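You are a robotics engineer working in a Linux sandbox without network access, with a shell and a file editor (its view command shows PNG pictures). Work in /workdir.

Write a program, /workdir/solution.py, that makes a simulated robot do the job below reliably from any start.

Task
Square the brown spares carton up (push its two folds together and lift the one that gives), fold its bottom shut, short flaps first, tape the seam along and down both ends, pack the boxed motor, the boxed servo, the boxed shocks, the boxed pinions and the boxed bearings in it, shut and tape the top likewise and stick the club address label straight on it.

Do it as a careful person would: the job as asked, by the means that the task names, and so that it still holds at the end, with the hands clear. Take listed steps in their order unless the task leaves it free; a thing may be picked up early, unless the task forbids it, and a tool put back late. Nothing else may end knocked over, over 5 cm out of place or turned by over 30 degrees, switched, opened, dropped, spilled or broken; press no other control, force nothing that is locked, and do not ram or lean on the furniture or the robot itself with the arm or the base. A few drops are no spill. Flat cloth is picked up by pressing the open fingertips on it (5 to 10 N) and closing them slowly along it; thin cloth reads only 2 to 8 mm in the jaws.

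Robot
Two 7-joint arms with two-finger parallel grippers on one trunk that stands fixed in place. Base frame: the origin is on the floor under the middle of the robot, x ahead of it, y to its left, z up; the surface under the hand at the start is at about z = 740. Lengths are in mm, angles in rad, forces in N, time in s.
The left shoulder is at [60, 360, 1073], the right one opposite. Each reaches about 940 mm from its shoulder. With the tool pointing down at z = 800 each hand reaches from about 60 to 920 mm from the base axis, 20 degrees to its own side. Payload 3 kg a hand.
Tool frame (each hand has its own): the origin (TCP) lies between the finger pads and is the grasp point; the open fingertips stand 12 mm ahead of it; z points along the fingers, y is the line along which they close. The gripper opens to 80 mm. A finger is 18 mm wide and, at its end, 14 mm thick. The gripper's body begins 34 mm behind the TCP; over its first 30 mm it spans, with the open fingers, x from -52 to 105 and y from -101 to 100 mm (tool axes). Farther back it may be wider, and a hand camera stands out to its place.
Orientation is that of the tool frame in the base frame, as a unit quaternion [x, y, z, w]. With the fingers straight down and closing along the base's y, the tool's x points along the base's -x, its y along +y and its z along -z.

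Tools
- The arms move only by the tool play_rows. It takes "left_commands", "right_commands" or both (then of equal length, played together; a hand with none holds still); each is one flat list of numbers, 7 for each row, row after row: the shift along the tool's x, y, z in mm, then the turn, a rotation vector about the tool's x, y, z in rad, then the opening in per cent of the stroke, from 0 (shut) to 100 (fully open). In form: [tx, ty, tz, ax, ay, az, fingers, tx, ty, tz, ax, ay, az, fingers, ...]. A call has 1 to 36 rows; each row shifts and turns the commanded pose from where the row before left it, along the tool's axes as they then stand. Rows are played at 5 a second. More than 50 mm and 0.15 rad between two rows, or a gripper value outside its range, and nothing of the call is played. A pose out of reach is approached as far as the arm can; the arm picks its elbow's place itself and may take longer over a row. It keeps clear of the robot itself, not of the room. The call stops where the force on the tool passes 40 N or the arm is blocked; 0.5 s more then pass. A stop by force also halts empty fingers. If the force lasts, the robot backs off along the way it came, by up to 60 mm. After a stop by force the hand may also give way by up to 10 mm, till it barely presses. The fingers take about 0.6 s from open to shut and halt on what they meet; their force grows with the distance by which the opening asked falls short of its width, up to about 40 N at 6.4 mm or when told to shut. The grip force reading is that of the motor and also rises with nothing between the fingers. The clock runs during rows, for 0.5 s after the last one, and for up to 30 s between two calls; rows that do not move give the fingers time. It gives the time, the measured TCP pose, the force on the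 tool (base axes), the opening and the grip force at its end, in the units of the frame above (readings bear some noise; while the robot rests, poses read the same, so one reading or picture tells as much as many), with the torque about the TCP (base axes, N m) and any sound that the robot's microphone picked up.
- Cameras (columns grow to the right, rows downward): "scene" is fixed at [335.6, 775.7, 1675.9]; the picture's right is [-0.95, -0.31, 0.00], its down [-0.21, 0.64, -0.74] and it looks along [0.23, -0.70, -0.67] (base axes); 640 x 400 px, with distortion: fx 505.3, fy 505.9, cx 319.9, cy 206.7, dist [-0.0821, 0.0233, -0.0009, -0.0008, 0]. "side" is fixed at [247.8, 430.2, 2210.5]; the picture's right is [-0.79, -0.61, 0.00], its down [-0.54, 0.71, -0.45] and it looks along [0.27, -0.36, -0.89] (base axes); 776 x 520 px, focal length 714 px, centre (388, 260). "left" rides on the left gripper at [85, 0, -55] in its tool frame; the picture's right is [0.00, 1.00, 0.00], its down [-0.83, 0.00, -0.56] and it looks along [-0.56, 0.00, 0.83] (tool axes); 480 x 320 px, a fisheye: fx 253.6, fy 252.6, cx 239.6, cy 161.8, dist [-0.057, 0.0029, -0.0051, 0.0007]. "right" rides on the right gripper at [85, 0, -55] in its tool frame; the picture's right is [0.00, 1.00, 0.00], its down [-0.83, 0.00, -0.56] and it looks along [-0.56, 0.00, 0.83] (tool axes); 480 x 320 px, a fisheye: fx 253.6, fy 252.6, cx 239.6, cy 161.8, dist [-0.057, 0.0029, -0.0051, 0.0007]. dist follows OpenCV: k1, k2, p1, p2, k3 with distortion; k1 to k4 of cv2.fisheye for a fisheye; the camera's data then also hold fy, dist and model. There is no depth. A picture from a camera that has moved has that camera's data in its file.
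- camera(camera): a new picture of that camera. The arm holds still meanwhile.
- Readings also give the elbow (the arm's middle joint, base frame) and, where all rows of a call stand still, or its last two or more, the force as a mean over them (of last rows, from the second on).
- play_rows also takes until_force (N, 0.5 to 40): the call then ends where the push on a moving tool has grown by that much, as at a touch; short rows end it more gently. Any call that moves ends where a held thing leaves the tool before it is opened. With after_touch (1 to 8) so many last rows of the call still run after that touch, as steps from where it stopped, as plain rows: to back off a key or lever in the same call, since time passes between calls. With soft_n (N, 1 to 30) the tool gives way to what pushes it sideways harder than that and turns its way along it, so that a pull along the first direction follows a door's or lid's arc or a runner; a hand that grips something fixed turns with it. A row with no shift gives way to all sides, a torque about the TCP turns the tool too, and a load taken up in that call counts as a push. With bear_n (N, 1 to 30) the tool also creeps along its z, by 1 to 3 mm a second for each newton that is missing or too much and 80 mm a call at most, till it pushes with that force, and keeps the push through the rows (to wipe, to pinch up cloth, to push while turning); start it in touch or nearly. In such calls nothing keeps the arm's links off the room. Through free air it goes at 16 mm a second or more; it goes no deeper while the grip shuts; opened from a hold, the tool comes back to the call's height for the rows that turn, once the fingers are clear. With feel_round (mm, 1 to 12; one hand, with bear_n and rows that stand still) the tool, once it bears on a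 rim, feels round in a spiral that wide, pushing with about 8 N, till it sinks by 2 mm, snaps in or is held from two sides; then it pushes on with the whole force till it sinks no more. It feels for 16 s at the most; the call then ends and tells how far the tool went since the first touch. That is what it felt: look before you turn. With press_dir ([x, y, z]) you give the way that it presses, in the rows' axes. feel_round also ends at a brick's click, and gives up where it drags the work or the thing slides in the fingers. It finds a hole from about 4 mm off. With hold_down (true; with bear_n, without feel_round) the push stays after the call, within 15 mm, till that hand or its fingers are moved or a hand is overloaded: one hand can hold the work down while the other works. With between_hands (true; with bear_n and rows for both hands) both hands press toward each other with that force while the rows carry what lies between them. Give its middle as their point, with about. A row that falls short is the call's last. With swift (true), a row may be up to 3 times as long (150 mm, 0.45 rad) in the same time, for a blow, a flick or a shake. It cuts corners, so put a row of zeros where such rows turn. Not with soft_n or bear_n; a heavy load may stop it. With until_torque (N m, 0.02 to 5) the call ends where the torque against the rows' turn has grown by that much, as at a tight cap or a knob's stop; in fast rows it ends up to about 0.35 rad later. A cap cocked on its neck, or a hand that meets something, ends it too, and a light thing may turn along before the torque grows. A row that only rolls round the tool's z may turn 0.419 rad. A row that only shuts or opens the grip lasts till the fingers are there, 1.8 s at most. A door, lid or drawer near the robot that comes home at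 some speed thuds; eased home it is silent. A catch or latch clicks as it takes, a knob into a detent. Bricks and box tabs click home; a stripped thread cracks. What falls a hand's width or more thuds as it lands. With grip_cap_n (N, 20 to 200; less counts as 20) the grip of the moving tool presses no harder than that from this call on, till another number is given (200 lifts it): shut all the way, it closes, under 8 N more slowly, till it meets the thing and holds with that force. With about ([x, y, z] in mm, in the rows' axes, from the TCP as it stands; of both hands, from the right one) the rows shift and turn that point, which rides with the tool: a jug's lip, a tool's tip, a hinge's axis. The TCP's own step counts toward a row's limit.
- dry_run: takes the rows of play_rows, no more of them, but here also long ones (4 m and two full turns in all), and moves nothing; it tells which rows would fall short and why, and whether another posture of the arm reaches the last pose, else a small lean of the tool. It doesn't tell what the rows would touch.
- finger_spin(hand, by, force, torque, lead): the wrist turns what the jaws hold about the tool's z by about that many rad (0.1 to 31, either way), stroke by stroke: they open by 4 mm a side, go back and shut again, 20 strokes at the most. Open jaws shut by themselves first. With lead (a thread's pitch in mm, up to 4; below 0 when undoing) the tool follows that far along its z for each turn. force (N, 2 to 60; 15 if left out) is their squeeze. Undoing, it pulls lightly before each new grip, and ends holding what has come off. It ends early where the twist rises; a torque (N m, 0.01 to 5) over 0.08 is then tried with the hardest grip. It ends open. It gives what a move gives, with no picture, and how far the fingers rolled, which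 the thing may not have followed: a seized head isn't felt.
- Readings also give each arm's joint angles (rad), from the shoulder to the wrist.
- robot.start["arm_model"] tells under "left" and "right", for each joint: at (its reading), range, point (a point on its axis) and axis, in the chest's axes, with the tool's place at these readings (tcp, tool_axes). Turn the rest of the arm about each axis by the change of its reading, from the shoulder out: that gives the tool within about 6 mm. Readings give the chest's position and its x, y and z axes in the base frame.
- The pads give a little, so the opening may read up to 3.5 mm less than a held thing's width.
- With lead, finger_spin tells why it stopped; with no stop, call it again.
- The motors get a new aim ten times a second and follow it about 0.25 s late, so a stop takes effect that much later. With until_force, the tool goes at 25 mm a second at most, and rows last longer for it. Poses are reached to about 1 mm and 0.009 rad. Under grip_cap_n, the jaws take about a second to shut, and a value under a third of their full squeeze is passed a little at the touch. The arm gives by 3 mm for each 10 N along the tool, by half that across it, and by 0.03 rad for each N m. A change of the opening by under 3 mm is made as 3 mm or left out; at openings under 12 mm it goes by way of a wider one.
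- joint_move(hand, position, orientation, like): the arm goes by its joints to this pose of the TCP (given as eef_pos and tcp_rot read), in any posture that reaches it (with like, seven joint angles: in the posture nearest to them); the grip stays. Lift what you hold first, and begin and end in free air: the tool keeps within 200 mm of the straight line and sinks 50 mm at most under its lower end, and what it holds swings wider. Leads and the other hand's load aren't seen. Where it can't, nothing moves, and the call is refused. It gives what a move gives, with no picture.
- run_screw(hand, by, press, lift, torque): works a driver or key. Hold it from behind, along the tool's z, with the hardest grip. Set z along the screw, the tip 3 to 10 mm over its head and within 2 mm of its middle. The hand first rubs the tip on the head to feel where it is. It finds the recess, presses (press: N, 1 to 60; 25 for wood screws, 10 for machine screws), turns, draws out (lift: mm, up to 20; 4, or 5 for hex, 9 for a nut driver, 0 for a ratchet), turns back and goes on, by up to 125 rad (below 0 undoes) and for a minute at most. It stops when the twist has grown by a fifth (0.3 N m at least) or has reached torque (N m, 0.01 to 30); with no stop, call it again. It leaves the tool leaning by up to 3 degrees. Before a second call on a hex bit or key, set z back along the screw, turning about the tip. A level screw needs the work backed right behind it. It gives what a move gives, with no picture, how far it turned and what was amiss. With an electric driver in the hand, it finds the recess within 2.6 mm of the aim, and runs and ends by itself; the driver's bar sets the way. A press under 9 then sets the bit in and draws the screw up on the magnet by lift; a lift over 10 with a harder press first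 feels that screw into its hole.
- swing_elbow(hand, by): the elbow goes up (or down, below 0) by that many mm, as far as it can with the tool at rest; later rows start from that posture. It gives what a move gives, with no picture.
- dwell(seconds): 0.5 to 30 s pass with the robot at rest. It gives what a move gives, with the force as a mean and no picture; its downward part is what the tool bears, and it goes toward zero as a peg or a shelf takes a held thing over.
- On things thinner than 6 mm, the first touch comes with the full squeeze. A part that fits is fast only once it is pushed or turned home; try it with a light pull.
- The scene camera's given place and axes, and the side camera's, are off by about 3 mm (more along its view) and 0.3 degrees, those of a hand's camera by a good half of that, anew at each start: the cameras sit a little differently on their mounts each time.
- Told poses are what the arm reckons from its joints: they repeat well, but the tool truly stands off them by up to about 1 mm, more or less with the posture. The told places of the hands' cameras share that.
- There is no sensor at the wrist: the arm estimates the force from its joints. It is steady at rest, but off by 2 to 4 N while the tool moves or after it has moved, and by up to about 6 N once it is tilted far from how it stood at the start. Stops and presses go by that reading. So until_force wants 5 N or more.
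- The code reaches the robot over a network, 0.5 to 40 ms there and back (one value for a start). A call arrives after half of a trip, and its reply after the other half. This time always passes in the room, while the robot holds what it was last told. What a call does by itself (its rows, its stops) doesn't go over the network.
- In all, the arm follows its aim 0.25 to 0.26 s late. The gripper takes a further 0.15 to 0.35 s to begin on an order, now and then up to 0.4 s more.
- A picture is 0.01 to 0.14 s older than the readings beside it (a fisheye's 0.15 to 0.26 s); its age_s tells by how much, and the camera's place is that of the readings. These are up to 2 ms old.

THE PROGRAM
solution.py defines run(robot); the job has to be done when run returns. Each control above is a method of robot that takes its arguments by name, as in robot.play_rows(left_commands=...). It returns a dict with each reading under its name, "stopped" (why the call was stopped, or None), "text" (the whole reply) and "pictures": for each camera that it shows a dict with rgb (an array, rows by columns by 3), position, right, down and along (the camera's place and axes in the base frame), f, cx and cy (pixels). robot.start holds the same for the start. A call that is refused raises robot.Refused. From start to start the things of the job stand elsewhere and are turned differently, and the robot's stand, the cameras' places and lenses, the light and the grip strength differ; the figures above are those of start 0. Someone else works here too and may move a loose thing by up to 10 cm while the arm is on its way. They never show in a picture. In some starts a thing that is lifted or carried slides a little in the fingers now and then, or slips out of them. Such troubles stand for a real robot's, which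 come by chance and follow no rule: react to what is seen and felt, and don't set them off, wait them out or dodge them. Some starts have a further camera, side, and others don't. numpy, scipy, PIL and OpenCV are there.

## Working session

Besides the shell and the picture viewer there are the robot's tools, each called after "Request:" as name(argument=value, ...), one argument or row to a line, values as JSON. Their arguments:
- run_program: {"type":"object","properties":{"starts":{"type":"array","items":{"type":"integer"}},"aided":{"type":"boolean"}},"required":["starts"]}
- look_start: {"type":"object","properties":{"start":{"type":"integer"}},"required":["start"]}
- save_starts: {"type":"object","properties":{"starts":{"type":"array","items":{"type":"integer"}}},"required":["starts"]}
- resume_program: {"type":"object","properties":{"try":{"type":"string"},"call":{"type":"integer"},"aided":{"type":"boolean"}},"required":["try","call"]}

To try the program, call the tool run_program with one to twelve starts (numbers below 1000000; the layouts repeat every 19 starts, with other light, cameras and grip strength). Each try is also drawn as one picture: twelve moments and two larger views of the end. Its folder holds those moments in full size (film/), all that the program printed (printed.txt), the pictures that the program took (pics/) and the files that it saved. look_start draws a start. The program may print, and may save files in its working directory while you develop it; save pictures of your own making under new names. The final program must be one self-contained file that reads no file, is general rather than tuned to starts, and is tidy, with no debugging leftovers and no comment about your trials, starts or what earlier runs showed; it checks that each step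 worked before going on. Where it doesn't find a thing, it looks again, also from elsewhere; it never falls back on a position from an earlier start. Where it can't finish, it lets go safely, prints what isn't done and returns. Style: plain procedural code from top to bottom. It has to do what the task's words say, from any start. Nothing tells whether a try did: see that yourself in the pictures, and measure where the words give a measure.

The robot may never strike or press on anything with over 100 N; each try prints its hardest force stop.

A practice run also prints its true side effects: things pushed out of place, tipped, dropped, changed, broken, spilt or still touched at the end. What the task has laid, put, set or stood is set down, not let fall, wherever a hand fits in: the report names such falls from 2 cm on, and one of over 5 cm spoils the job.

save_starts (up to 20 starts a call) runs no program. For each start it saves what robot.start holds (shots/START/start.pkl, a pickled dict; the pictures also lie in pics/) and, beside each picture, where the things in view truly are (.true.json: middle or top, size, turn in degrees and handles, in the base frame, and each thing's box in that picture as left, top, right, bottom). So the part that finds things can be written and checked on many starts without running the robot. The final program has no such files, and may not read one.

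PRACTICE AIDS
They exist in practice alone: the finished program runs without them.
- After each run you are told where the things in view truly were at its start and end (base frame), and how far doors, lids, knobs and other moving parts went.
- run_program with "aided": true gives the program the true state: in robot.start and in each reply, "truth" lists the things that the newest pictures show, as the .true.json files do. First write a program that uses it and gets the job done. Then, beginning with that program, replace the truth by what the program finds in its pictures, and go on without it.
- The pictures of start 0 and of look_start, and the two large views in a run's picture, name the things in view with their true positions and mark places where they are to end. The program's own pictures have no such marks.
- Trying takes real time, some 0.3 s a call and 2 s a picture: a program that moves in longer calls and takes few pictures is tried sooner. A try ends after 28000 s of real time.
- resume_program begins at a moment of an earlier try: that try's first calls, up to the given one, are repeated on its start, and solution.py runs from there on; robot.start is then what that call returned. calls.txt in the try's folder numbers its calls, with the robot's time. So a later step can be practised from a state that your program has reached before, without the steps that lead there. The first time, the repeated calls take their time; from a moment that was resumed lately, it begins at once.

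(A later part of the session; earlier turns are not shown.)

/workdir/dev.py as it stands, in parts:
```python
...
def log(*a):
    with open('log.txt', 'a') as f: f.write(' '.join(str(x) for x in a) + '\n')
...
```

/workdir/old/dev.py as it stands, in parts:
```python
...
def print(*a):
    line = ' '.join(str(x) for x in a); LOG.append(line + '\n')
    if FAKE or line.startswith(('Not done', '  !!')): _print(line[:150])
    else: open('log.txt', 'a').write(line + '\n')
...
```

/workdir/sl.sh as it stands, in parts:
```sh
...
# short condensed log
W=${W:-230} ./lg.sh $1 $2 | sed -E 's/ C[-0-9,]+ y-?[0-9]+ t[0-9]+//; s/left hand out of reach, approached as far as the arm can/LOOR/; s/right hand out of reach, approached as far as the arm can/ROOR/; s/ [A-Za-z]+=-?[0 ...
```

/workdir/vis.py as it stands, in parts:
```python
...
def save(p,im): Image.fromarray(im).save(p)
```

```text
start 172: the program ran to its end; ended at 1300 s after 720 calls; force stops 0; side effects: boxed motor was let fall 3 cm into its place; boxed servo was let fall 4 cm into its place; picture: runs/090_start172/film.png
truly, at the start (base frame, mm): brown spares carton middle [635.0, -105.0, 742.0], turned -107.0 degrees; boxed motor middle [542.0, 87.0, 760.0], turned 178.0 degrees; brown spares carton inside top [593.0, -91.0, 813.0], turned -107.0 degrees; boxed servo middle [447.0, -71.0, 753.0], turned 19.0 degrees; boxed shocks middle [624.0, 132.0, 751.0], turned -9.0 degrees; boxed pinions middle [626.0, 52.0, 750.0], turned -87.0 degrees; boxed bearings middle [703.0, 95.0, 752.0], turned 158.0 degrees; club address label middle [821.0, 106.0, 815.0], turned -69.0 degrees; rear left buggy wheel middle [533.0, 365.0, 802.0], turned to -0.0 degrees (shut 0.0, open 360.0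); rear right buggy wheel middle [707.0, 365.0, 802.0], turned to -0.0 degrees (shut 0.0, open 360.0); long stick pack middle [578.0, 269.0, 752.0], turned 0.0 degrees; silver buggy motor middle [712.0, 271.0, 758.0], turned 0.0 degrees; blue battery strap middle [598.0, 205.0, 747.0], turned 0.0 degrees; red finned motor clamp middle [732.0, 207.0, 757.0], turned -90.0 degrees; brown spares carton back wall middle [594.0, -238.0, 751.0], turned to 178.0 degrees (shut 90.0, open 0.0); brown spares carton right wall middle [585.0, -267.0, 744.0], turned to 2.0 degrees (shut 90.0, open 0.0)
truly, at the end (base frame, mm): brown spares carton middle [560.0, -200.0, 792.0], turned 178.0 degrees; boxed motor middle [561.0, -168.0, 767.0], turned 88.0 degrees; brown spares carton inside top [563.0, -128.0, 748.0], turned 178.0 degrees; boxed servo middle [561.0, -112.0, 756.0], turned 87.0 degrees; boxed shocks middle [561.0, -114.0, 780.0], turned -91.0 degrees; boxed pinions middle [560.0, -167.0, 797.0], turned 178.0 degrees; boxed bearings middle [561.0, -116.0, 803.0], turned -2.0 degrees; club address label middle [559.0, -99.0, 845.0], turned -92.0 degrees; yellow capped oil middle [586.0, -582.0, 791.0], turned -90.0 degrees; brown spares carton front top flap middle [562.0, -164.0, 843.0], turned to 90.3 degrees (shut 90.0, open 0.0); brown spares carton back top flap middle [560.0, -92.0, 843.0], turned to 90.3 degrees (shut 90.0, open 0.0); long stick pack middle [578.0, 269.0, 752.0], turned 0.0 degrees; blue battery strap middle [598.0, 205.0, 747.0], turned 0.0 degrees; brown spares carton back wall middle [562.0, -56.0, 792.0], turned to 91.6 degrees (shut 90.0, open 0.0); brown spares carton right top flap middle [495.0, -125.0, 839.0], turned to 89.9 degrees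 (shut 90.0, open 0.0); red tape gun middle [675.0, -421.0, 769.0], turned -1.0 degrees
truly, parts that move: rear left buggy wheel turns from 0 (shut) to 360 (open) degrees: -0 at the start, -0 to -0 on the way, -0 at the end; rear right buggy wheel turns from 0 (shut) to 360 (open) degrees: -0 at the start, -0 to -0 on the way, -0 at the end; brown spares carton back wall turns from 90 (shut) to 0 (open) degrees: 178 at the start, 45.4 to 178 on the way, 91.6 at the end; brown spares carton right wall turns from 90 (shut) to 0 (open) degrees: 2 at the start, 2 to 134.6 on the way, 88.4 at the end; brown spares carton left wall turns from 90 (shut) to 0 (open) degrees: 2 at the start, 2 to 98.8 on the way, 88.4 at the end; brown spares carton left top flap turns from 90 (shut) to 0 (open) degrees: 0 at the start, -83.7 to 145.9 on the way, 89.9 at the end; brown spares carton left bottom flap turns from 90 (shut) to 0 (open) degrees: 0 at the start, 0 to 143.5 on the way, 89.7 at the end; brown spares carton front top flap turns from 90 (shut) to 0 (open) degrees: 0 at the start, -122.4 to 90.4 on the way, 90.3 at the end

start 173: the program ran to its end; ended at 1047 s after 557 calls; force stops 0; side effects: boxed motor was let fall 3 cm into its place; boxed servo was let fall 3 cm into its place; boxed shocks was let fall 2 cm into its place; picture: runs/090_start173/film.png
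truly, at the start (base frame, mm): brown spares carton middle [654.0, -77.0, 742.0], turned -65.0 degrees; boxed motor middle [528.0, 183.0, 760.0], turned -124.0 degrees; brown spares carton inside top [614.0, -96.0, 813.0], turned -65.0 degrees; boxed servo middle [663.0, 193.0, 753.0], turned -178.0 degrees; boxed shocks middle [735.0, 174.0, 751.0], turned 165.0 degrees; boxed pinions middle [642.0, 82.0, 750.0], turned -119.0 degrees; boxed bearings middle [776.0, 84.0, 752.0], turned -52.0 degrees; club address label middle [853.0, 204.0, 815.0], turned -99.0 degrees; brown spares carton back bottom flap middle [635.0, -241.0, 751.0], turned to 0.0 degrees (shut 90.0, open 0.0); rear left buggy wheel middle [583.0, 415.0, 802.0], turned to -0.0 degrees (shut 0.0, open 360.0); blue battery strap middle [648.0, 255.0, 747.0], turned 0.0 degrees; brown spares carton back wall middle [713.0, -204.0, 751.0], turned to 178.0 degrees (shut 90.0, open 0.0); long stick pack middle [628.0, 319.0, 752.0], turned 0.0 degrees; brown spares carton front bottom flap middle [576.0, -114.0, 742.0], turned to 0.0 degrees (shut 90.0, open 0.0); brown spares carton left bottom flap middle [567.0, -85.0, 748.0], turned to 0.0 degrees (shut 90.0, open 0.0); red tape gun middle [724.0, -398.0, 769.0], turned 10.0 degrees
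truly, at the end (base frame, mm): brown spares carton middle [555.0, -150.0, 792.0], turned 180.0 degrees; boxed motor middle [555.0, -119.0, 765.0], turned 90.0 degrees; brown spares carton inside top [556.0, -79.0, 748.0], turned 180.0 degrees; boxed servo middle [557.0, -62.0, 756.0], turned -90.0 degrees; boxed shocks middle [557.0, -65.0, 780.0], turned 90.0 degrees; boxed pinions middle [555.0, -118.0, 795.0], turned -180.0 degrees; boxed bearings middle [559.0, -64.0, 803.0], turned -179.0 degrees; club address label middle [556.0, -50.0, 845.0], turned -90.0 degrees; brown spares carton front top flap middle [556.0, -115.0, 843.0], turned to 90.3 degrees (shut 90.0, open 0.0); brown spares carton back top flap middle [555.0, -42.0, 843.0], turned to 90.3 degrees (shut 90.0, open 0.0); brown spares carton back wall middle [555.0, -7.0, 792.0], turned to 90.6 degrees (shut 90.0, open 0.0); brown spares carton right top flap middle [489.0, -78.0, 839.0], turned to 90.0 degrees (shut 90.0, open 0.0); long stick pack middle [628.0, 319.0, 752.0], turned 0.0 degrees; yellow capped oil middle [636.0, -532.0, 791.0], turned -90.0 degrees; blue battery strap middle [648.0, 255.0, 747.0], turned 0.0 degrees; orange towel middle [407.0, -559.0, 760.0], its own corners [[422.0, -567.0, 743.0], [497.0, -494.0, 743.0], [444.0, -485.0, 775.0], [430.0, -713.0, 759.0]], 29% lying open
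truly, parts that move: brown spares carton back bottom flap turns from 90 (shut) to 0 (open) degrees: 0 at the start, -92.8 to 90.3 on the way, 90 at the end; rear left buggy wheel turns from 0 (shut) to 360 (open) degrees: -0 at the start, -0 to -0 on the way, -0 at the end; brown spares carton back wall turns from 90 (shut) to 0 (open) degrees: 178 at the start, 46 to 178 on the way, 90.6 at the end; brown spares carton front bottom flap turns from 90 (shut) to 0 (open) degrees: 0 at the start, -94.1 to 90.4 on the way, 90 at the end; brown spares carton left bottom flap turns from 90 (shut) to 0 (open) degrees: 0 at the start, 0 to 142.8 on the way, 89.7 at the end; brown spares carton left wall turns from 90 (shut) to 0 (open) degrees: 2 at the start, 2 to 134 on the way, 89.4 at the end; brown spares carton left top flap turns from 90 (shut) to 0 (open) degrees: 0 at the start, -85.1 to 148.7 on the way, 90 at the end; brown spares carton front top flap turns from 90 (shut) to 0 (open) degrees: 0 at the start, -121.6 to 90.4 on the way, 90.3 at the end

start 174: the program ran to its end; ended at 1088 s after 586 calls; force stops 0; side effects: boxed motor was let fall 3 cm into its place; boxed servo was let fall 4 cm into its place; picture: runs/090_start174/film.png
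truly, at the start (base frame, mm): brown spares carton middle [704.0, -37.0, 742.0], turned -72.0 degrees; boxed motor middle [558.0, 111.0, 760.0], turned -130.0 degrees; brown spares carton inside top [662.0, -51.0, 813.0], turned -72.0 degrees; boxed servo middle [643.0, 198.0, 753.0], turned -155.0 degrees; boxed shocks middle [727.0, 207.0, 751.0], turned -70.0 degrees; boxed pinions middle [810.0, 234.0, 750.0], turned -40.0 degrees; boxed bearings middle [758.0, 112.0, 752.0], turned 106.0 degrees; club address label middle [931.0, 237.0, 815.0], turned -117.0 degrees; blue battery strap middle [698.0, 305.0, 747.0], turned 0.0 degrees; long stick pack middle [678.0, 369.0, 752.0], turned 0.0 degrees; rear left buggy wheel middle [633.0, 465.0, 802.0], turned to -0.0 degrees (shut 0.0, open 360.0); red finned motor clamp middle [832.0, 307.0, 757.0], turned -90.0 degrees; silver buggy motor middle [812.0, 371.0, 758.0], turned 0.0 degrees; brown spares carton back bottom flap middle [665.0, -197.0, 751.0], turned to 0.0 degrees (shut 90.0, open 0.0); rear right buggy wheel middle [807.0, 465.0, 802.0], turned to -0.0 degrees (shut 0.0, open 360.0); brown spares carton back wall middle [747.0, -170.0, 751.0], turned to 178.0 degrees (shut 90.0, open 0.0)
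truly, at the end (base frame, mm): brown spares carton middle [549.0, -143.0, 792.0], turned 178.0 degrees; boxed motor middle [550.0, -109.0, 765.0], turned -91.0 degrees; brown spares carton inside top [551.0, -72.0, 748.0], turned 178.0 degrees; boxed servo middle [549.0, -54.0, 756.0], turned 88.0 degrees; boxed shocks middle [549.0, -57.0, 780.0], turned -92.0 degrees; boxed pinions middle [549.0, -109.0, 795.0], turned -1.0 degrees; boxed bearings middle [549.0, -56.0, 803.0], turned 178.0 degrees; club address label middle [552.0, -44.0, 845.0], turned -92.0 degrees; brown spares carton front top flap middle [550.0, -108.0, 843.0], turned to 90.3 degrees (shut 90.0, open 0.0); orange towel middle [457.0, -509.0, 760.0], its own corners [[472.0, -516.0, 743.0], [547.0, -444.0, 743.0], [494.0, -435.0, 775.0], [480.0, -663.0, 759.0]], 29% lying open; brown spares carton back top flap middle [550.0, -35.0, 843.0], turned to 90.3 degrees (shut 90.0, open 0.0); brown spares carton back wall middle [551.0, 0.0, 792.0], turned to 90.9 degrees (shut 90.0, open 0.0); brown spares carton right top flap middle [484.0, -69.0, 839.0], turned to 90.0 degrees (shut 90.0, open 0.0); yellow capped oil middle [686.0, -482.0, 791.0], turned -90.0 degrees; brown spares carton left top flap middle [616.0, -74.0, 839.0], turned to 90.0 degrees (shut 90.0, open 0.0); rear left buggy wheel middle [633.0, 465.0, 802.0], turned to -0.0 degrees (shut 0.0, open 360.0)
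truly, parts that move: rear left buggy wheel turns from 0 (shut) to 360 (open) degrees: -0 at the start, -0 to -0 on the way, -0 at the end; brown spares carton back bottom flap turns from 90 (shut) to 0 (open) degrees: 0 at the start, -92.8 to 90.4 on the way, 90 at the end; rear right buggy wheel turns from 0 (shut) to 360 (open) degrees: -0 at the start, -0 to -0 on the way, -0 at the end; brown spares carton back wall turns from 90 (shut) to 0 (open) degrees: 178 at the start, 46.3 to 178 on the way, 90.9 at the end; brown spares carton front bottom flap turns from 90 (shut) to 0 (open) degrees: 0 at the start, -93.2 to 90.4 on the way, 90 at the end; brown spares carton left bottom flap turns from 90 (shut) to 0 (open) degrees: 0 at the start, 0 to 144.5 on the way, 89.7 at the end; brown spares carton left wall turns from 90 (shut) to 0 (open) degrees: 2 at the start, 2 to 133.7 on the way, 89.1 at the end; brown spares carton left top flap turns from 90 (shut) to 0 (open) degrees: 0 at the start, -85.3 to 147.7 on the way, 90 at the end

start 175: the program ran to its end; ended at 1069 s after 568 calls; force stops 0; side effects: boxed motor was let fall 3 cm into its place; boxed servo was let fall 4 cm into its place; picture: runs/090_start175/film.png
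truly, at the start (base frame, mm): brown spares carton middle [534.0, -210.0, 742.0], turned -148.0 degrees; boxed motor middle [716.0, 96.0, 760.0], turned -164.0 degrees; brown spares carton inside top [510.0, -172.0, 813.0], turned -148.0 degrees; boxed servo middle [504.0, 136.0, 753.0], turned 170.0 degrees; boxed shocks middle [737.0, -132.0, 751.0], turned 163.0 degrees; boxed pinions middle [615.0, -50.0, 750.0], turned 137.0 degrees; boxed bearings middle [468.0, -44.0, 752.0], turned 70.0 degrees; club address label middle [824.0, 111.0, 815.0], turned -73.0 degrees; blue battery strap middle [598.0, 205.0, 747.0], turned 0.0 degrees; red finned motor clamp middle [732.0, 207.0, 757.0], turned -90.0 degrees; brown spares carton back top flap middle [462.0, -358.0, 751.0], turned to 0.0 degrees (shut 90.0, open 0.0); long stick pack middle [578.0, 269.0, 752.0], turned 0.0 degrees; brown spares carton right top flap middle [435.0, -370.0, 744.0], turned to -0.0 degrees (shut 90.0, open 0.0); silver buggy motor middle [712.0, 271.0, 758.0], turned 0.0 degrees; brown spares carton front top flap middle [580.0, -283.0, 742.0], turned to 0.0 degrees (shut 90.0, open 0.0); brown spares carton back wall middle [416.0, -285.0, 751.0], turned to 178.0 degrees (shut 90.0, open 0.0)
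truly, at the end (base frame, mm): brown spares carton middle [549.0, -198.0, 792.0], turned 176.0 degrees; boxed motor middle [550.0, -163.0, 765.0], turned 86.0 degrees; brown spares carton inside top [554.0, -126.0, 748.0], turned 176.0 degrees; boxed servo middle [551.0, -110.0, 756.0], turned -94.0 degrees; boxed shocks middle [551.0, -111.0, 780.0], turned 85.0 degrees; boxed pinions middle [548.0, -164.0, 795.0], turned 176.0 degrees; boxed bearings middle [550.0, -110.0, 803.0], turned -4.0 degrees; club address label middle [553.0, -100.0, 845.0], turned -94.0 degrees; rear left buggy wheel middle [533.0, 365.0, 802.0], turned to -0.0 degrees (shut 0.0, open 360.0); brown spares carton front top flap middle [551.0, -162.0, 843.0], turned to 90.3 degrees (shut 90.0, open 0.0); brown spares carton back top flap middle [550.0, -90.0, 843.0], turned to 90.3 degrees (shut 90.0, open 0.0); long stick pack middle [578.0, 269.0, 752.0], turned 0.0 degrees; blue battery strap middle [598.0, 205.0, 747.0], turned 0.0 degrees; yellow capped oil middle [586.0, -582.0, 791.0], turned -90.0 degrees; brown spares carton back wall middle [553.0, -54.0, 792.0], turned to 92.7 degrees (shut 90.0, open 0.0); brown spares carton right top flap middle [485.0, -120.0, 839.0], turned to 90.1 degrees (shut 90.0, open 0.0)
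truly, parts that move: brown spares carton back top flap turns from 90 (shut) to 0 (open) degrees: 0 at the start, -119.2 to 90.4 on the way, 90.3 at the end; brown spares carton right top flap turns from 90 (shut) to 0 (open) degrees: -0 at the start, -83.2 to 149.1 on the way, 90.1 at the end; brown spares carton front top flap turns from 90 (shut) to 0 (open) degrees: 0 at the start, -123.7 to 90.3 on the way, 90.3 at the end; brown spares carton back wall turns from 90 (shut) to 0 (open) degrees: 178 at the start, 46.1 to 178 on the way, 92.7 at the end; brown spares carton left top flap turns from 90 (shut) to 0 (open) degrees: 0 at the start, -84.4 to 149.2 on the way, 90.1 at the end; rear left buggy wheel turns from 0 (shut) to 360 (open) degrees: -0 at the start, -0 to -0 on the way, -0 at the end; brown spares carton left wall turns from 90 (shut) to 0 (open) degrees: 2 at the start, 2 to 133.9 on the way, 87.3 at the end; brown spares carton left bottom flap turns from 90 (shut) to 0 (open) degrees: 0 at the start, 0 to 146.8 on the way, 89.7 at the end

start 176: the program ran to its end; ended at 1050 s after 567 calls; force stops 1, the hardest at 40 N; side effects: boxed motor was let fall 3 cm into its place; boxed servo was let fall 4 cm into its place; picture: runs/090_start176/film.png
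truly, at the start (base frame, mm): boxed motor middle [590.0, 178.0, 760.0], turned 47.0 degrees; brown spares carton inside top [597.0, -45.0, 813.0], turned -156.0 degrees; boxed servo middle [493.0, 48.0, 753.0], turned -78.0 degrees; boxed shocks middle [732.0, 63.0, 751.0], turned 36.0 degrees; boxed pinions middle [610.0, 102.0, 750.0], turned -93.0 degrees; boxed bearings middle [410.0, 19.0, 752.0], turned -55.0 degrees; club address label middle [817.0, 186.0, 815.0], turned -97.0 degrees; brown spares carton back top flap middle [522.0, -221.0, 751.0], turned to 0.0 degrees (shut 90.0, open 0.0); brown spares carton back wall middle [487.0, -142.0, 751.0], turned to 178.0 degrees (shut 90.0, open 0.0); red tape gun middle [636.0, -353.0, 769.0], turned 14.0 degrees; brown spares carton front top flap middle [650.0, -165.0, 742.0], turned to 0.0 degrees (shut 90.0, open 0.0); brown spares carton back bottom flap middle [452.0, -63.0, 751.0], turned to 0.0 degrees (shut 90.0, open 0.0); brown spares carton left top flap middle [676.0, -149.0, 748.0], turned to 0.0 degrees (shut 90.0, open 0.0); brown spares carton left wall middle [643.0, -73.0, 748.0], turned to 2.0 degrees (shut 90.0, open 0.0); blue battery strap middle [598.0, 255.0, 747.0], turned 0.0 degrees; rear left buggy wheel middle [533.0, 415.0, 802.0], turned to -0.0 degrees (shut 0.0, open 360.0)
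truly, at the end (base frame, mm): brown spares carton middle [554.0, -143.0, 792.0], turned 178.0 degrees; boxed motor middle [554.0, -107.0, 765.0], turned 89.0 degrees; brown spares carton inside top [557.0, -72.0, 748.0], turned 178.0 degrees; boxed servo middle [558.0, -56.0, 756.0], turned -93.0 degrees; boxed shocks middle [557.0, -57.0, 780.0], turned -92.0 degrees; boxed pinions middle [553.0, -109.0, 795.0], turned -2.0 degrees; boxed bearings middle [557.0, -58.0, 803.0], turned -2.0 degrees; club address label middle [557.0, -45.0, 845.0], turned -92.0 degrees; rear left buggy wheel middle [533.0, 415.0, 802.0], turned to -0.0 degrees (shut 0.0, open 360.0); brown spares carton front top flap middle [556.0, -108.0, 843.0], turned to 90.3 degrees (shut 90.0, open 0.0); long stick pack middle [578.0, 319.0, 752.0], turned 0.0 degrees; brown spares carton back top flap middle [556.0, -35.0, 843.0], turned to 90.2 degrees (shut 90.0, open 0.0); blue battery strap middle [598.0, 255.0, 747.0], turned 0.0 degrees; yellow capped oil middle [586.0, -532.0, 791.0], turned -90.0 degrees; red tape gun middle [637.0, -353.0, 769.0], turned 14.0 degrees; brown spares carton back wall middle [557.0, 0.0, 792.0], turned to 91.0 degrees (shut 90.0, open 0.0)
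truly, parts that move: brown spares carton back top flap turns from 90 (shut) to 0 (open) degrees: 0 at the start, -119.6 to 90.4 on the way, 90.2 at the end; brown spares carton back wall turns from 90 (shut) to 0 (open) degrees: 178 at the start, 46.2 to 178 on the way, 91 at the end; brown spares carton front top flap turns from 90 (shut) to 0 (open) degrees: 0 at the start, -121.9 to 90.4 on the way, 90.3 at the end; brown spares carton back bottom flap turns from 90 (shut) to 0 (open) degrees: 0 at the start, -92 to 90.4 on the way, 90 at the end; brown spares carton left top flap turns from 90 (shut) to 0 (open) degrees: 0 at the start, -83.4 to 146.2 on the way, 89.9 at the end; brown spares carton left wall turns from 90 (shut) to 0 (open) degrees: 2 at the start, 2 to 133.8 on the way, 89 at the end; rear left buggy wheel turns from 0 (shut) to 360 (open) degrees: -0 at the start, -0 to -0 on the way, -0 at the end; rear right buggy wheel turns from 0 (shut) to 360 (open) degrees: -0 at the start, -0 to -0 on the way, -0 at the end

start 177: the program ran to its end; ended at 1046 s after 558 calls; force stops 0; side effects: boxed motor was let fall 3 cm into its place; boxed servo was let fall 4 cm into its place; picture: runs/090_start177/film.png
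truly, at the start (base frame, mm): brown spares carton middle [641.0, -80.0, 742.0], turned -78.0 degrees; boxed motor middle [519.0, 142.0, 760.0], turned 39.0 degrees; brown spares carton inside top [597.0, -90.0, 813.0], turned -78.0 degrees; boxed servo middle [512.0, 43.0, 753.0], turned 109.0 degrees; boxed shocks middle [655.0, 166.0, 751.0], turned -78.0 degrees; boxed pinions middle [695.0, 87.0, 750.0], turned -89.0 degrees; boxed bearings middle [634.0, 76.0, 752.0], turned 177.0 degrees; club address label middle [857.0, 144.0, 815.0], turned -88.0 degrees; brown spares carton back bottom flap middle [586.0, -235.0, 751.0], turned to 0.0 degrees (shut 90.0, open 0.0); rear left buggy wheel middle [583.0, 415.0, 802.0], turned to -0.0 degrees (shut 0.0, open 360.0); brown spares carton front bottom flap middle [556.0, -99.0, 742.0], turned to 0.0 degrees (shut 90.0, open 0.0); long stick pack middle [628.0, 319.0, 752.0], turned 0.0 degrees; brown spares carton back wall middle [671.0, -217.0, 751.0], turned to 178.0 degrees (shut 90.0, open 0.0); rear right buggy wheel middle [757.0, 415.0, 802.0], turned to -0.0 degrees (shut 0.0, open 360.0); brown spares carton left bottom flap middle [554.0, -68.0, 748.0], turned to 0.0 degrees (shut 90.0, open 0.0); blue battery strap middle [648.0, 255.0, 747.0], turned 0.0 degrees
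truly, at the end (base frame, mm): brown spares carton middle [556.0, -155.0, 792.0], turned 178.0 degrees; boxed motor middle [556.0, -121.0, 765.0], turned 89.0 degrees; brown spares carton inside top [558.0, -83.0, 748.0], turned 178.0 degrees; boxed servo middle [559.0, -67.0, 756.0], turned 88.0 degrees; boxed shocks middle [558.0, -69.0, 780.0], turned -92.0 degrees; boxed pinions middle [555.0, -122.0, 795.0], turned 178.0 degrees; boxed bearings middle [558.0, -69.0, 803.0], turned 178.0 degrees; club address label middle [561.0, -57.0, 845.0], turned -92.0 degrees; brown spares carton front top flap middle [557.0, -119.0, 843.0], turned to 90.3 degrees (shut 90.0, open 0.0); rear left buggy wheel middle [583.0, 415.0, 802.0], turned to -0.0 degrees (shut 0.0, open 360.0); brown spares carton back top flap middle [557.0, -47.0, 843.0], turned to 90.3 degrees (shut 90.0, open 0.0); brown spares carton back wall middle [558.0, -11.0, 792.0], turned to 91.0 degrees (shut 90.0, open 0.0); brown spares carton right top flap middle [491.0, -81.0, 839.0], turned to 90.0 degrees (shut 90.0, open 0.0); long stick pack middle [628.0, 319.0, 752.0], turned 0.0 degrees; yellow capped oil middle [636.0, -532.0, 791.0], turned -90.0 degrees; blue battery strap middle [648.0, 255.0, 747.0], turned 0.0 degrees
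truly, parts that move: brown spares carton back bottom flap turns from 90 (shut) to 0 (open) degrees: 0 at the start, -93.5 to 90.4 on the way, 90 at the end; rear left buggy wheel turns from 0 (shut) to 360 (open) degrees: -0 at the start, -0 to -0 on the way, -0 at the end; brown spares carton front bottom flap turns from 90 (shut) to 0 (open) degrees: 0 at the start, -94 to 90.4 on the way, 90 at the end; brown spares carton back wall turns from 90 (shut) to 0 (open) degrees: 178 at the start, 46 to 178 on the way, 91 at the end; rear right buggy wheel turns from 0 (shut) to 360 (open) degrees: -0 at the start, -0 to -0 on the way, -0 at the end; brown spares carton left bottom flap turns from 90 (shut) to 0 (open) degrees: 0 at the start, 0 to 145.1 on the way, 89.7 at the end; brown spares carton left wall turns from 90 (shut) to 0 (open) degrees: 2 at the start, 2 to 134 on the way, 89 at the end; brown spares carton left top flap turns from 90 (shut) to 0 (open) degrees: 0 at the start, -84.6 to 147.9 on the way, 90 at the end
```

```bash
cd /workdir; for d in runs/090_*; do echo "$d: $(cat $d/printed.txt | tr '\n' ' ' | cut -c1-150) | $(grep -c MISSED $d/log.txt) missed"; done; ls runs/090_start167 | grep -v 'pic0\|fit0\|state'; ls runs/090_start167/film
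```

```text
runs/090_start152:  | 3 missed
runs/090_start167:  | 0 missed
runs/090_start168:  | 2 missed
runs/090_start169:  | 3 missed
runs/090_start170:  | 3 missed
runs/090_start171:  | 0 missed
runs/090_start172:  | 6 missed
runs/090_start173:  | 0 missed
runs/090_start174:  | 3 missed
runs/090_start175:  | 2 missed
runs/090_start176:  | 1 missed
runs/090_start177:  | 0 missed
calls.txt
film
film.png
log.txt
pics
printed.txt
solution.py
00_0s.png
01_62s.png
02_90s.png
03_131s.png
04_184s.png
05_230s.png
06_348s.png
07_433s.png
08_598s.png
09_823s.png
10_923s.png
11_1065s.png
```

View /workdir/runs/090_start167/film.png

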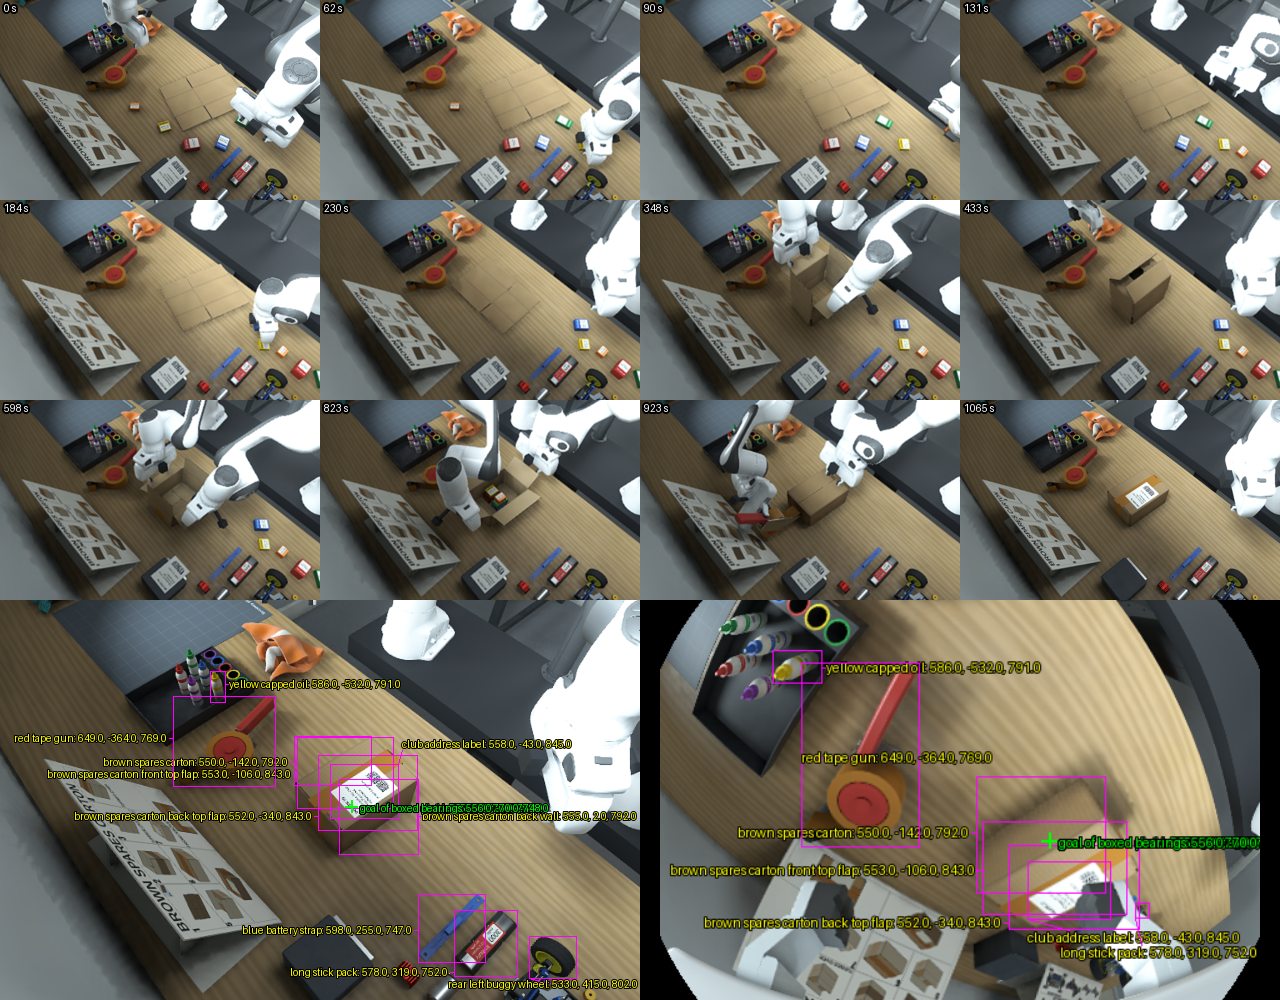

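```bash
cd /workdir; cat tl.sh; cat > rips.py <<'E'
import sys,re,glob
for d in sorted(glob.glob('runs/%s_*'%sys.argv[1])):
    out=[];cur=''
    for l in open(d+'/log.txt'):
        m=re.match(r' (\d+) (\w+):(\d+)',l)
        if l.startswith('== 6') or l.startswith('== 11'): cur+=' || '
        if l.startswith('* MISSED use_gun'): cur+=' MISS '
        if not m: continue
        h=l.split('heard:')[1].split('|')[0] if 'heard:' in l else ''
        if m[2]=='rips': cur+='R'*h.count('rip') or '.'; cur+='S'*h.count('snap')
        elif m[2]=='tape' and h: cur+=' [%s:%s] '%(m[3],'r'*h.count('rip')+'S'*h.count('snap'))
    print(d[-3:],cur)
E
python3 rips.py 090
python3 - <<'E'
from PIL import Image
import glob
ds=sorted(glob.glob('/workdir/runs/090_*'))
W=Image.new('RGB',(4*320,3*260))
for i,d in enumerate(ds):
    f=sorted(glob.glob(d+'/film/11_*'))[0]
    im=Image.open(f); 
    W.paste(im.crop((150,60,470,320)),(i%4*320,i//4*260))
W.save('/workdir/v/a.png'); print(im.size)
E
```

```text
#!/bin/bash
# tape log: run stage
awk "/^== $2 /,/^== $(($2+1)) /" runs/$1/log.txt | grep -E 'rips:|tape:|MISSED|along_wall' | sed -E 's/^ [0-9]+ //; s/ L[^ ]+ w[^ ]+ R([^ ]+) w[^ ]+/ \1/; s/ C\[.*(heard:)/ \1/; s/ C\[.*$//; s/rips:3/u/; s/tape://; s/heard://; s/, /,/g; s/ [A-Za-z]+=-?[0-9]+//g' | awk '{ if ($1=="*") printf "MISS\n   "; else if ($1=="u") printf "u%s%s", ($3?"["$2"]":""), ($3?$3" ":""); else if ($3) printf "%s:%s ", $1, $3; else if ($1==13||$1==15) printf "|" }'; echo
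152  || ..R..R....R [18:r]  [23:r]  [29:rrr] R..R....R [37:S]  || ....R..R....R [18:r]  [23:r]  [29:rrr] R..R....R [37:S] 
167  || R......R..R [18:r]  [23:r]  [29:rrr] .R.R.....R [37:S]  || ..R..R....R [18:r]  [23:r]  [29:rrr] .R..R....R [37:S] 
168  || ..R..R....R [18:r]  [23:r]  [29:rrr] R..R....R [37:S]  || R..R....R [18:r]  [23:rr]  [29:rrr] R..R....R [37:S] 
169  || .....R...R....R [18:r]  [23:r]  [29:rrr] R.R....R || ....R...R....R [18:r]  [23:r]  [29:rrr] R.R...R
170  || ....R..R....R [18:r]  [23:r]  [29:rrr] R..R....R [37:S]  || ....R..R....R [18:r]  [23:r]  [29:rrr] R..R...R [37:S] 
171  || R...R...R [18:r]  [23:r]  [29:rrr] ..R..R....R || ..R..R....R [18:r]  [23:rr]  [29:rrr] .R.R.....R [37:S] 
172  ||  MISS ...R...R.....R [15:r]  [23:rr]  [29:rrr] R.R....R || ...RRS...R....R [18:r]  [23:r]  [29:rrr] R.R....R [37:S] 
173  || ....R..R....R [18:r]  [23:r]  [29:rrr] R.R.....R [37:S]  || ....R..R....R [18:r]  [23:rr]  [29:rrr] R.R....R [37:S] 
174  || ....R..R....R [18:r]  [23:r]  [29:rrr] .R.R....R || ....RRSRS.R [13:r]  [18:r]  [23:r]  [29:rrr] R.R....R [37:S] 
175  || ...R..R....R [18:r]  [23:r]  [29:rrr] R..R....R [37:S]  || R..R....R [18:r]  [23:r]  [29:rrr] R..R....R [37:S] 
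176  || R...R...R [18:r]  [23:r]  [29:rrr] ..R..R....R || R..R....R [18:r]  [23:r]  [29:rrr] ..R..R....R
177  || ....R...R....R [18:r]  [23:r]  [29:rrr] R.R...R || ....RRRSS..R [13:r]  [18:r]  [23:r]  [29:rrr] R.R....R
(640, 400)
```

View /workdir/v/a.png

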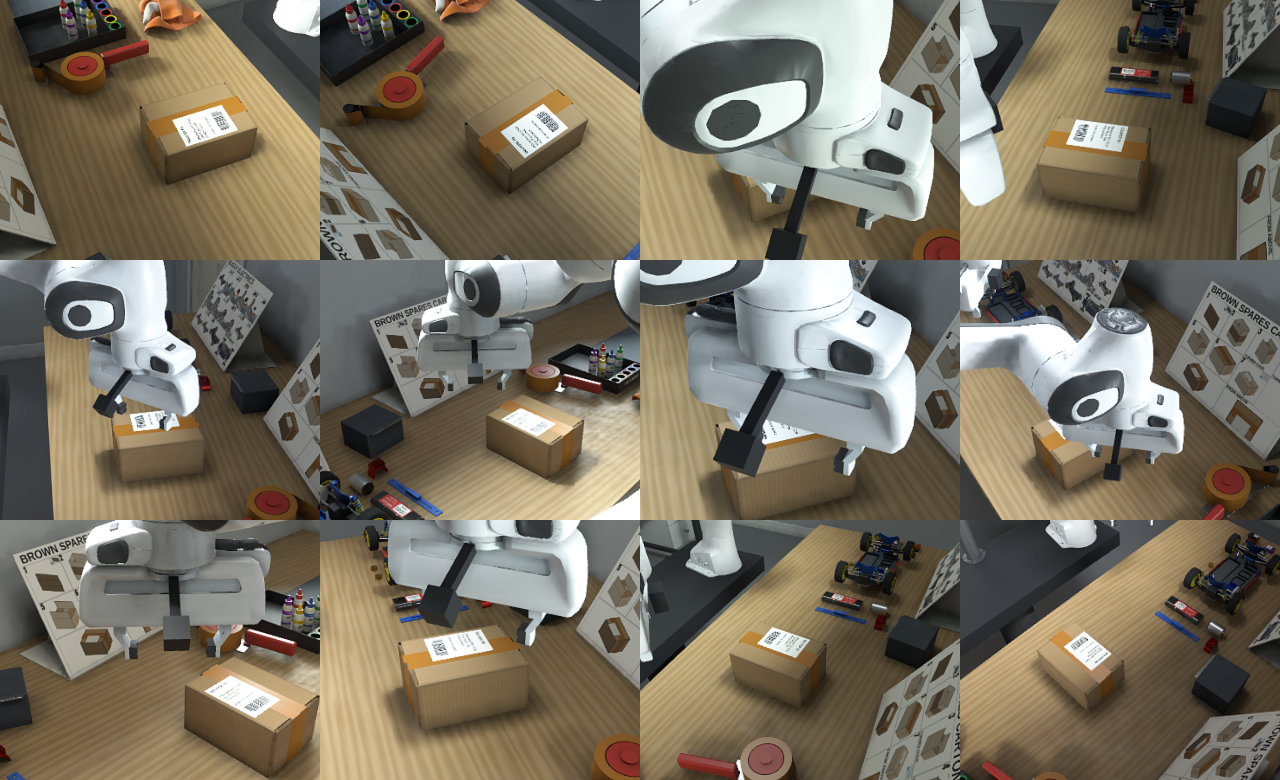

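```bash
cd /workdir; for s in 169 171 176 177; do grep snap runs/090_start$s/log.txt | awk -v s=$s '{printf "%s:%s %s | ", s, $1, $2}'; echo; done; for d in runs/090_*; do echo "$d"; grep -B1 'MISSED' $d/log.txt | grep -v '^--' | sed -E 's/the readings are from.*//; s/stopped in row/row/; s/the commanded pose.*//; s/the force on the tool/force/' | cut -c1-130 | grep -v 'MISSED.*row'; done
```

```text
169:254 put_gun:3 | 169:580 put_gun:3 | 
171:239 put_gun:3 | 171:488 tape:37 | 
176:251 put_gun:3 | 176:502 put_gun:3 | 
177:239 put_gun:3 | 177:471 rips:3 | 177:500 put_gun:3 | 
runs/090_start152
 48 pick:6 L2,1,1 w0.0 R0,0,0 w80.0  
* MISSED park the fingers hold nothing
* boxed servo [636.  45.] 61 0.89 [] err None
* MISSED park the box has moved
 524 put_gun:8 L0,-1,0 w60.3 R0,0,0 w0.0  !! row 13 (right hand): the held thing left the tool; 
runs/090_start167
runs/090_start168
 314 pick:6 L0,0,-1 w0.0 R-1,-3,-1 w79.9  
* MISSED pack_box the fingers hold nothing
* boxed motor [467. 441.] 45 0.92 [] err None
* MISSED pack_box the box has moved
runs/090_start169
 344 pick:5 L0,0,4 w73.9 R0,0,1 w80.0  !! row 12 (left hand): force changed by as much as was asked; 
* MISSED pack_box something is under the fingers
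 359 pick:5 L-1,0,3 w73.9 R-1,0,-1 w80.0  !! row 12 (left hand): force changed by as much as was asked; 
* MISSED pack_box something is under the fingers
 376 pick:5 L-2,-1,3 w73.6 R0,0,0 w80.0  !! row 12 (left hand): force changed by as much as was asked; 
* MISSED pack_box something is under the fingers
runs/090_start170
 90 pick:9 L-2,1,2 w0.0 R-2,-1,1 w79.6  !! row 1 (left hand): the held thing left the tool; 
 369 pick:6 L0,-1,-1 w0.0 R-1,0,2 w79.9  
* MISSED pack_box the fingers hold nothing
* boxed servo [405. 422.] 91 0.92 [] err None
* MISSED pack_box the box has moved
runs/090_start171
runs/090_start172
 17 pick:5 L1,0,2 w74.0 R2,-1,2 w80.0  !! row 10 (left hand): force changed by as much as was asked; 
* MISSED park something is under the fingers
* boxed servo [442. -10.] 19 0.9 [] err None
* MISSED park the box has moved
 69 put:3 L1,0,-1 w0.0 R1,0,0 w80.0  !! heard: thud|row 5 (left hand): the held thing left the tool; 
* boxed pinions [397. 222.] 90 0.61 [] err None
* MISSED park the box has moved
 250 take_gun:11 L1,2,8 w51.9 R1,1,0 w0.0  !! row 8 (right hand): the held thing left the tool; 
 452 pick:9 L0,0,0 w0.0 R1,0,2 w80.0  !! row 4 (left hand): the held thing left the tool; 
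runs/090_start173
runs/090_start174
 35 put:2 L-1,0,0 w0.0 R-1,0,2 w79.9  !! heard: thud|row 9 (left hand): the held thing left the tool; 
* boxed servo [622. 182.] 138 0.9 [] err None
* MISSED park the box has moved
 377 pick:9 L0,0,-2 w15.1 R-1,1,0 w79.9  !! row 4 (left hand): the held thing left the tool; 
runs/090_start175
 62 pick:9 L2,2,-3 w54.2 R-1,1,0 w79.9  !! heard: thud|row 7 (left hand): the held thing left the tool; 
* boxed shocks [ 709. -125.] 163 0.93 [] err None
* MISSED park the box has moved
runs/090_start176
 556 f:1 L-1,-3,-2 w79.7 R0,1,-1 w80.0  !! left hand out of reach, approached as far as the arm can: row 2 (row 2: joint 6, 7 at i
* MISSED travel out of reach
runs/090_start177
```

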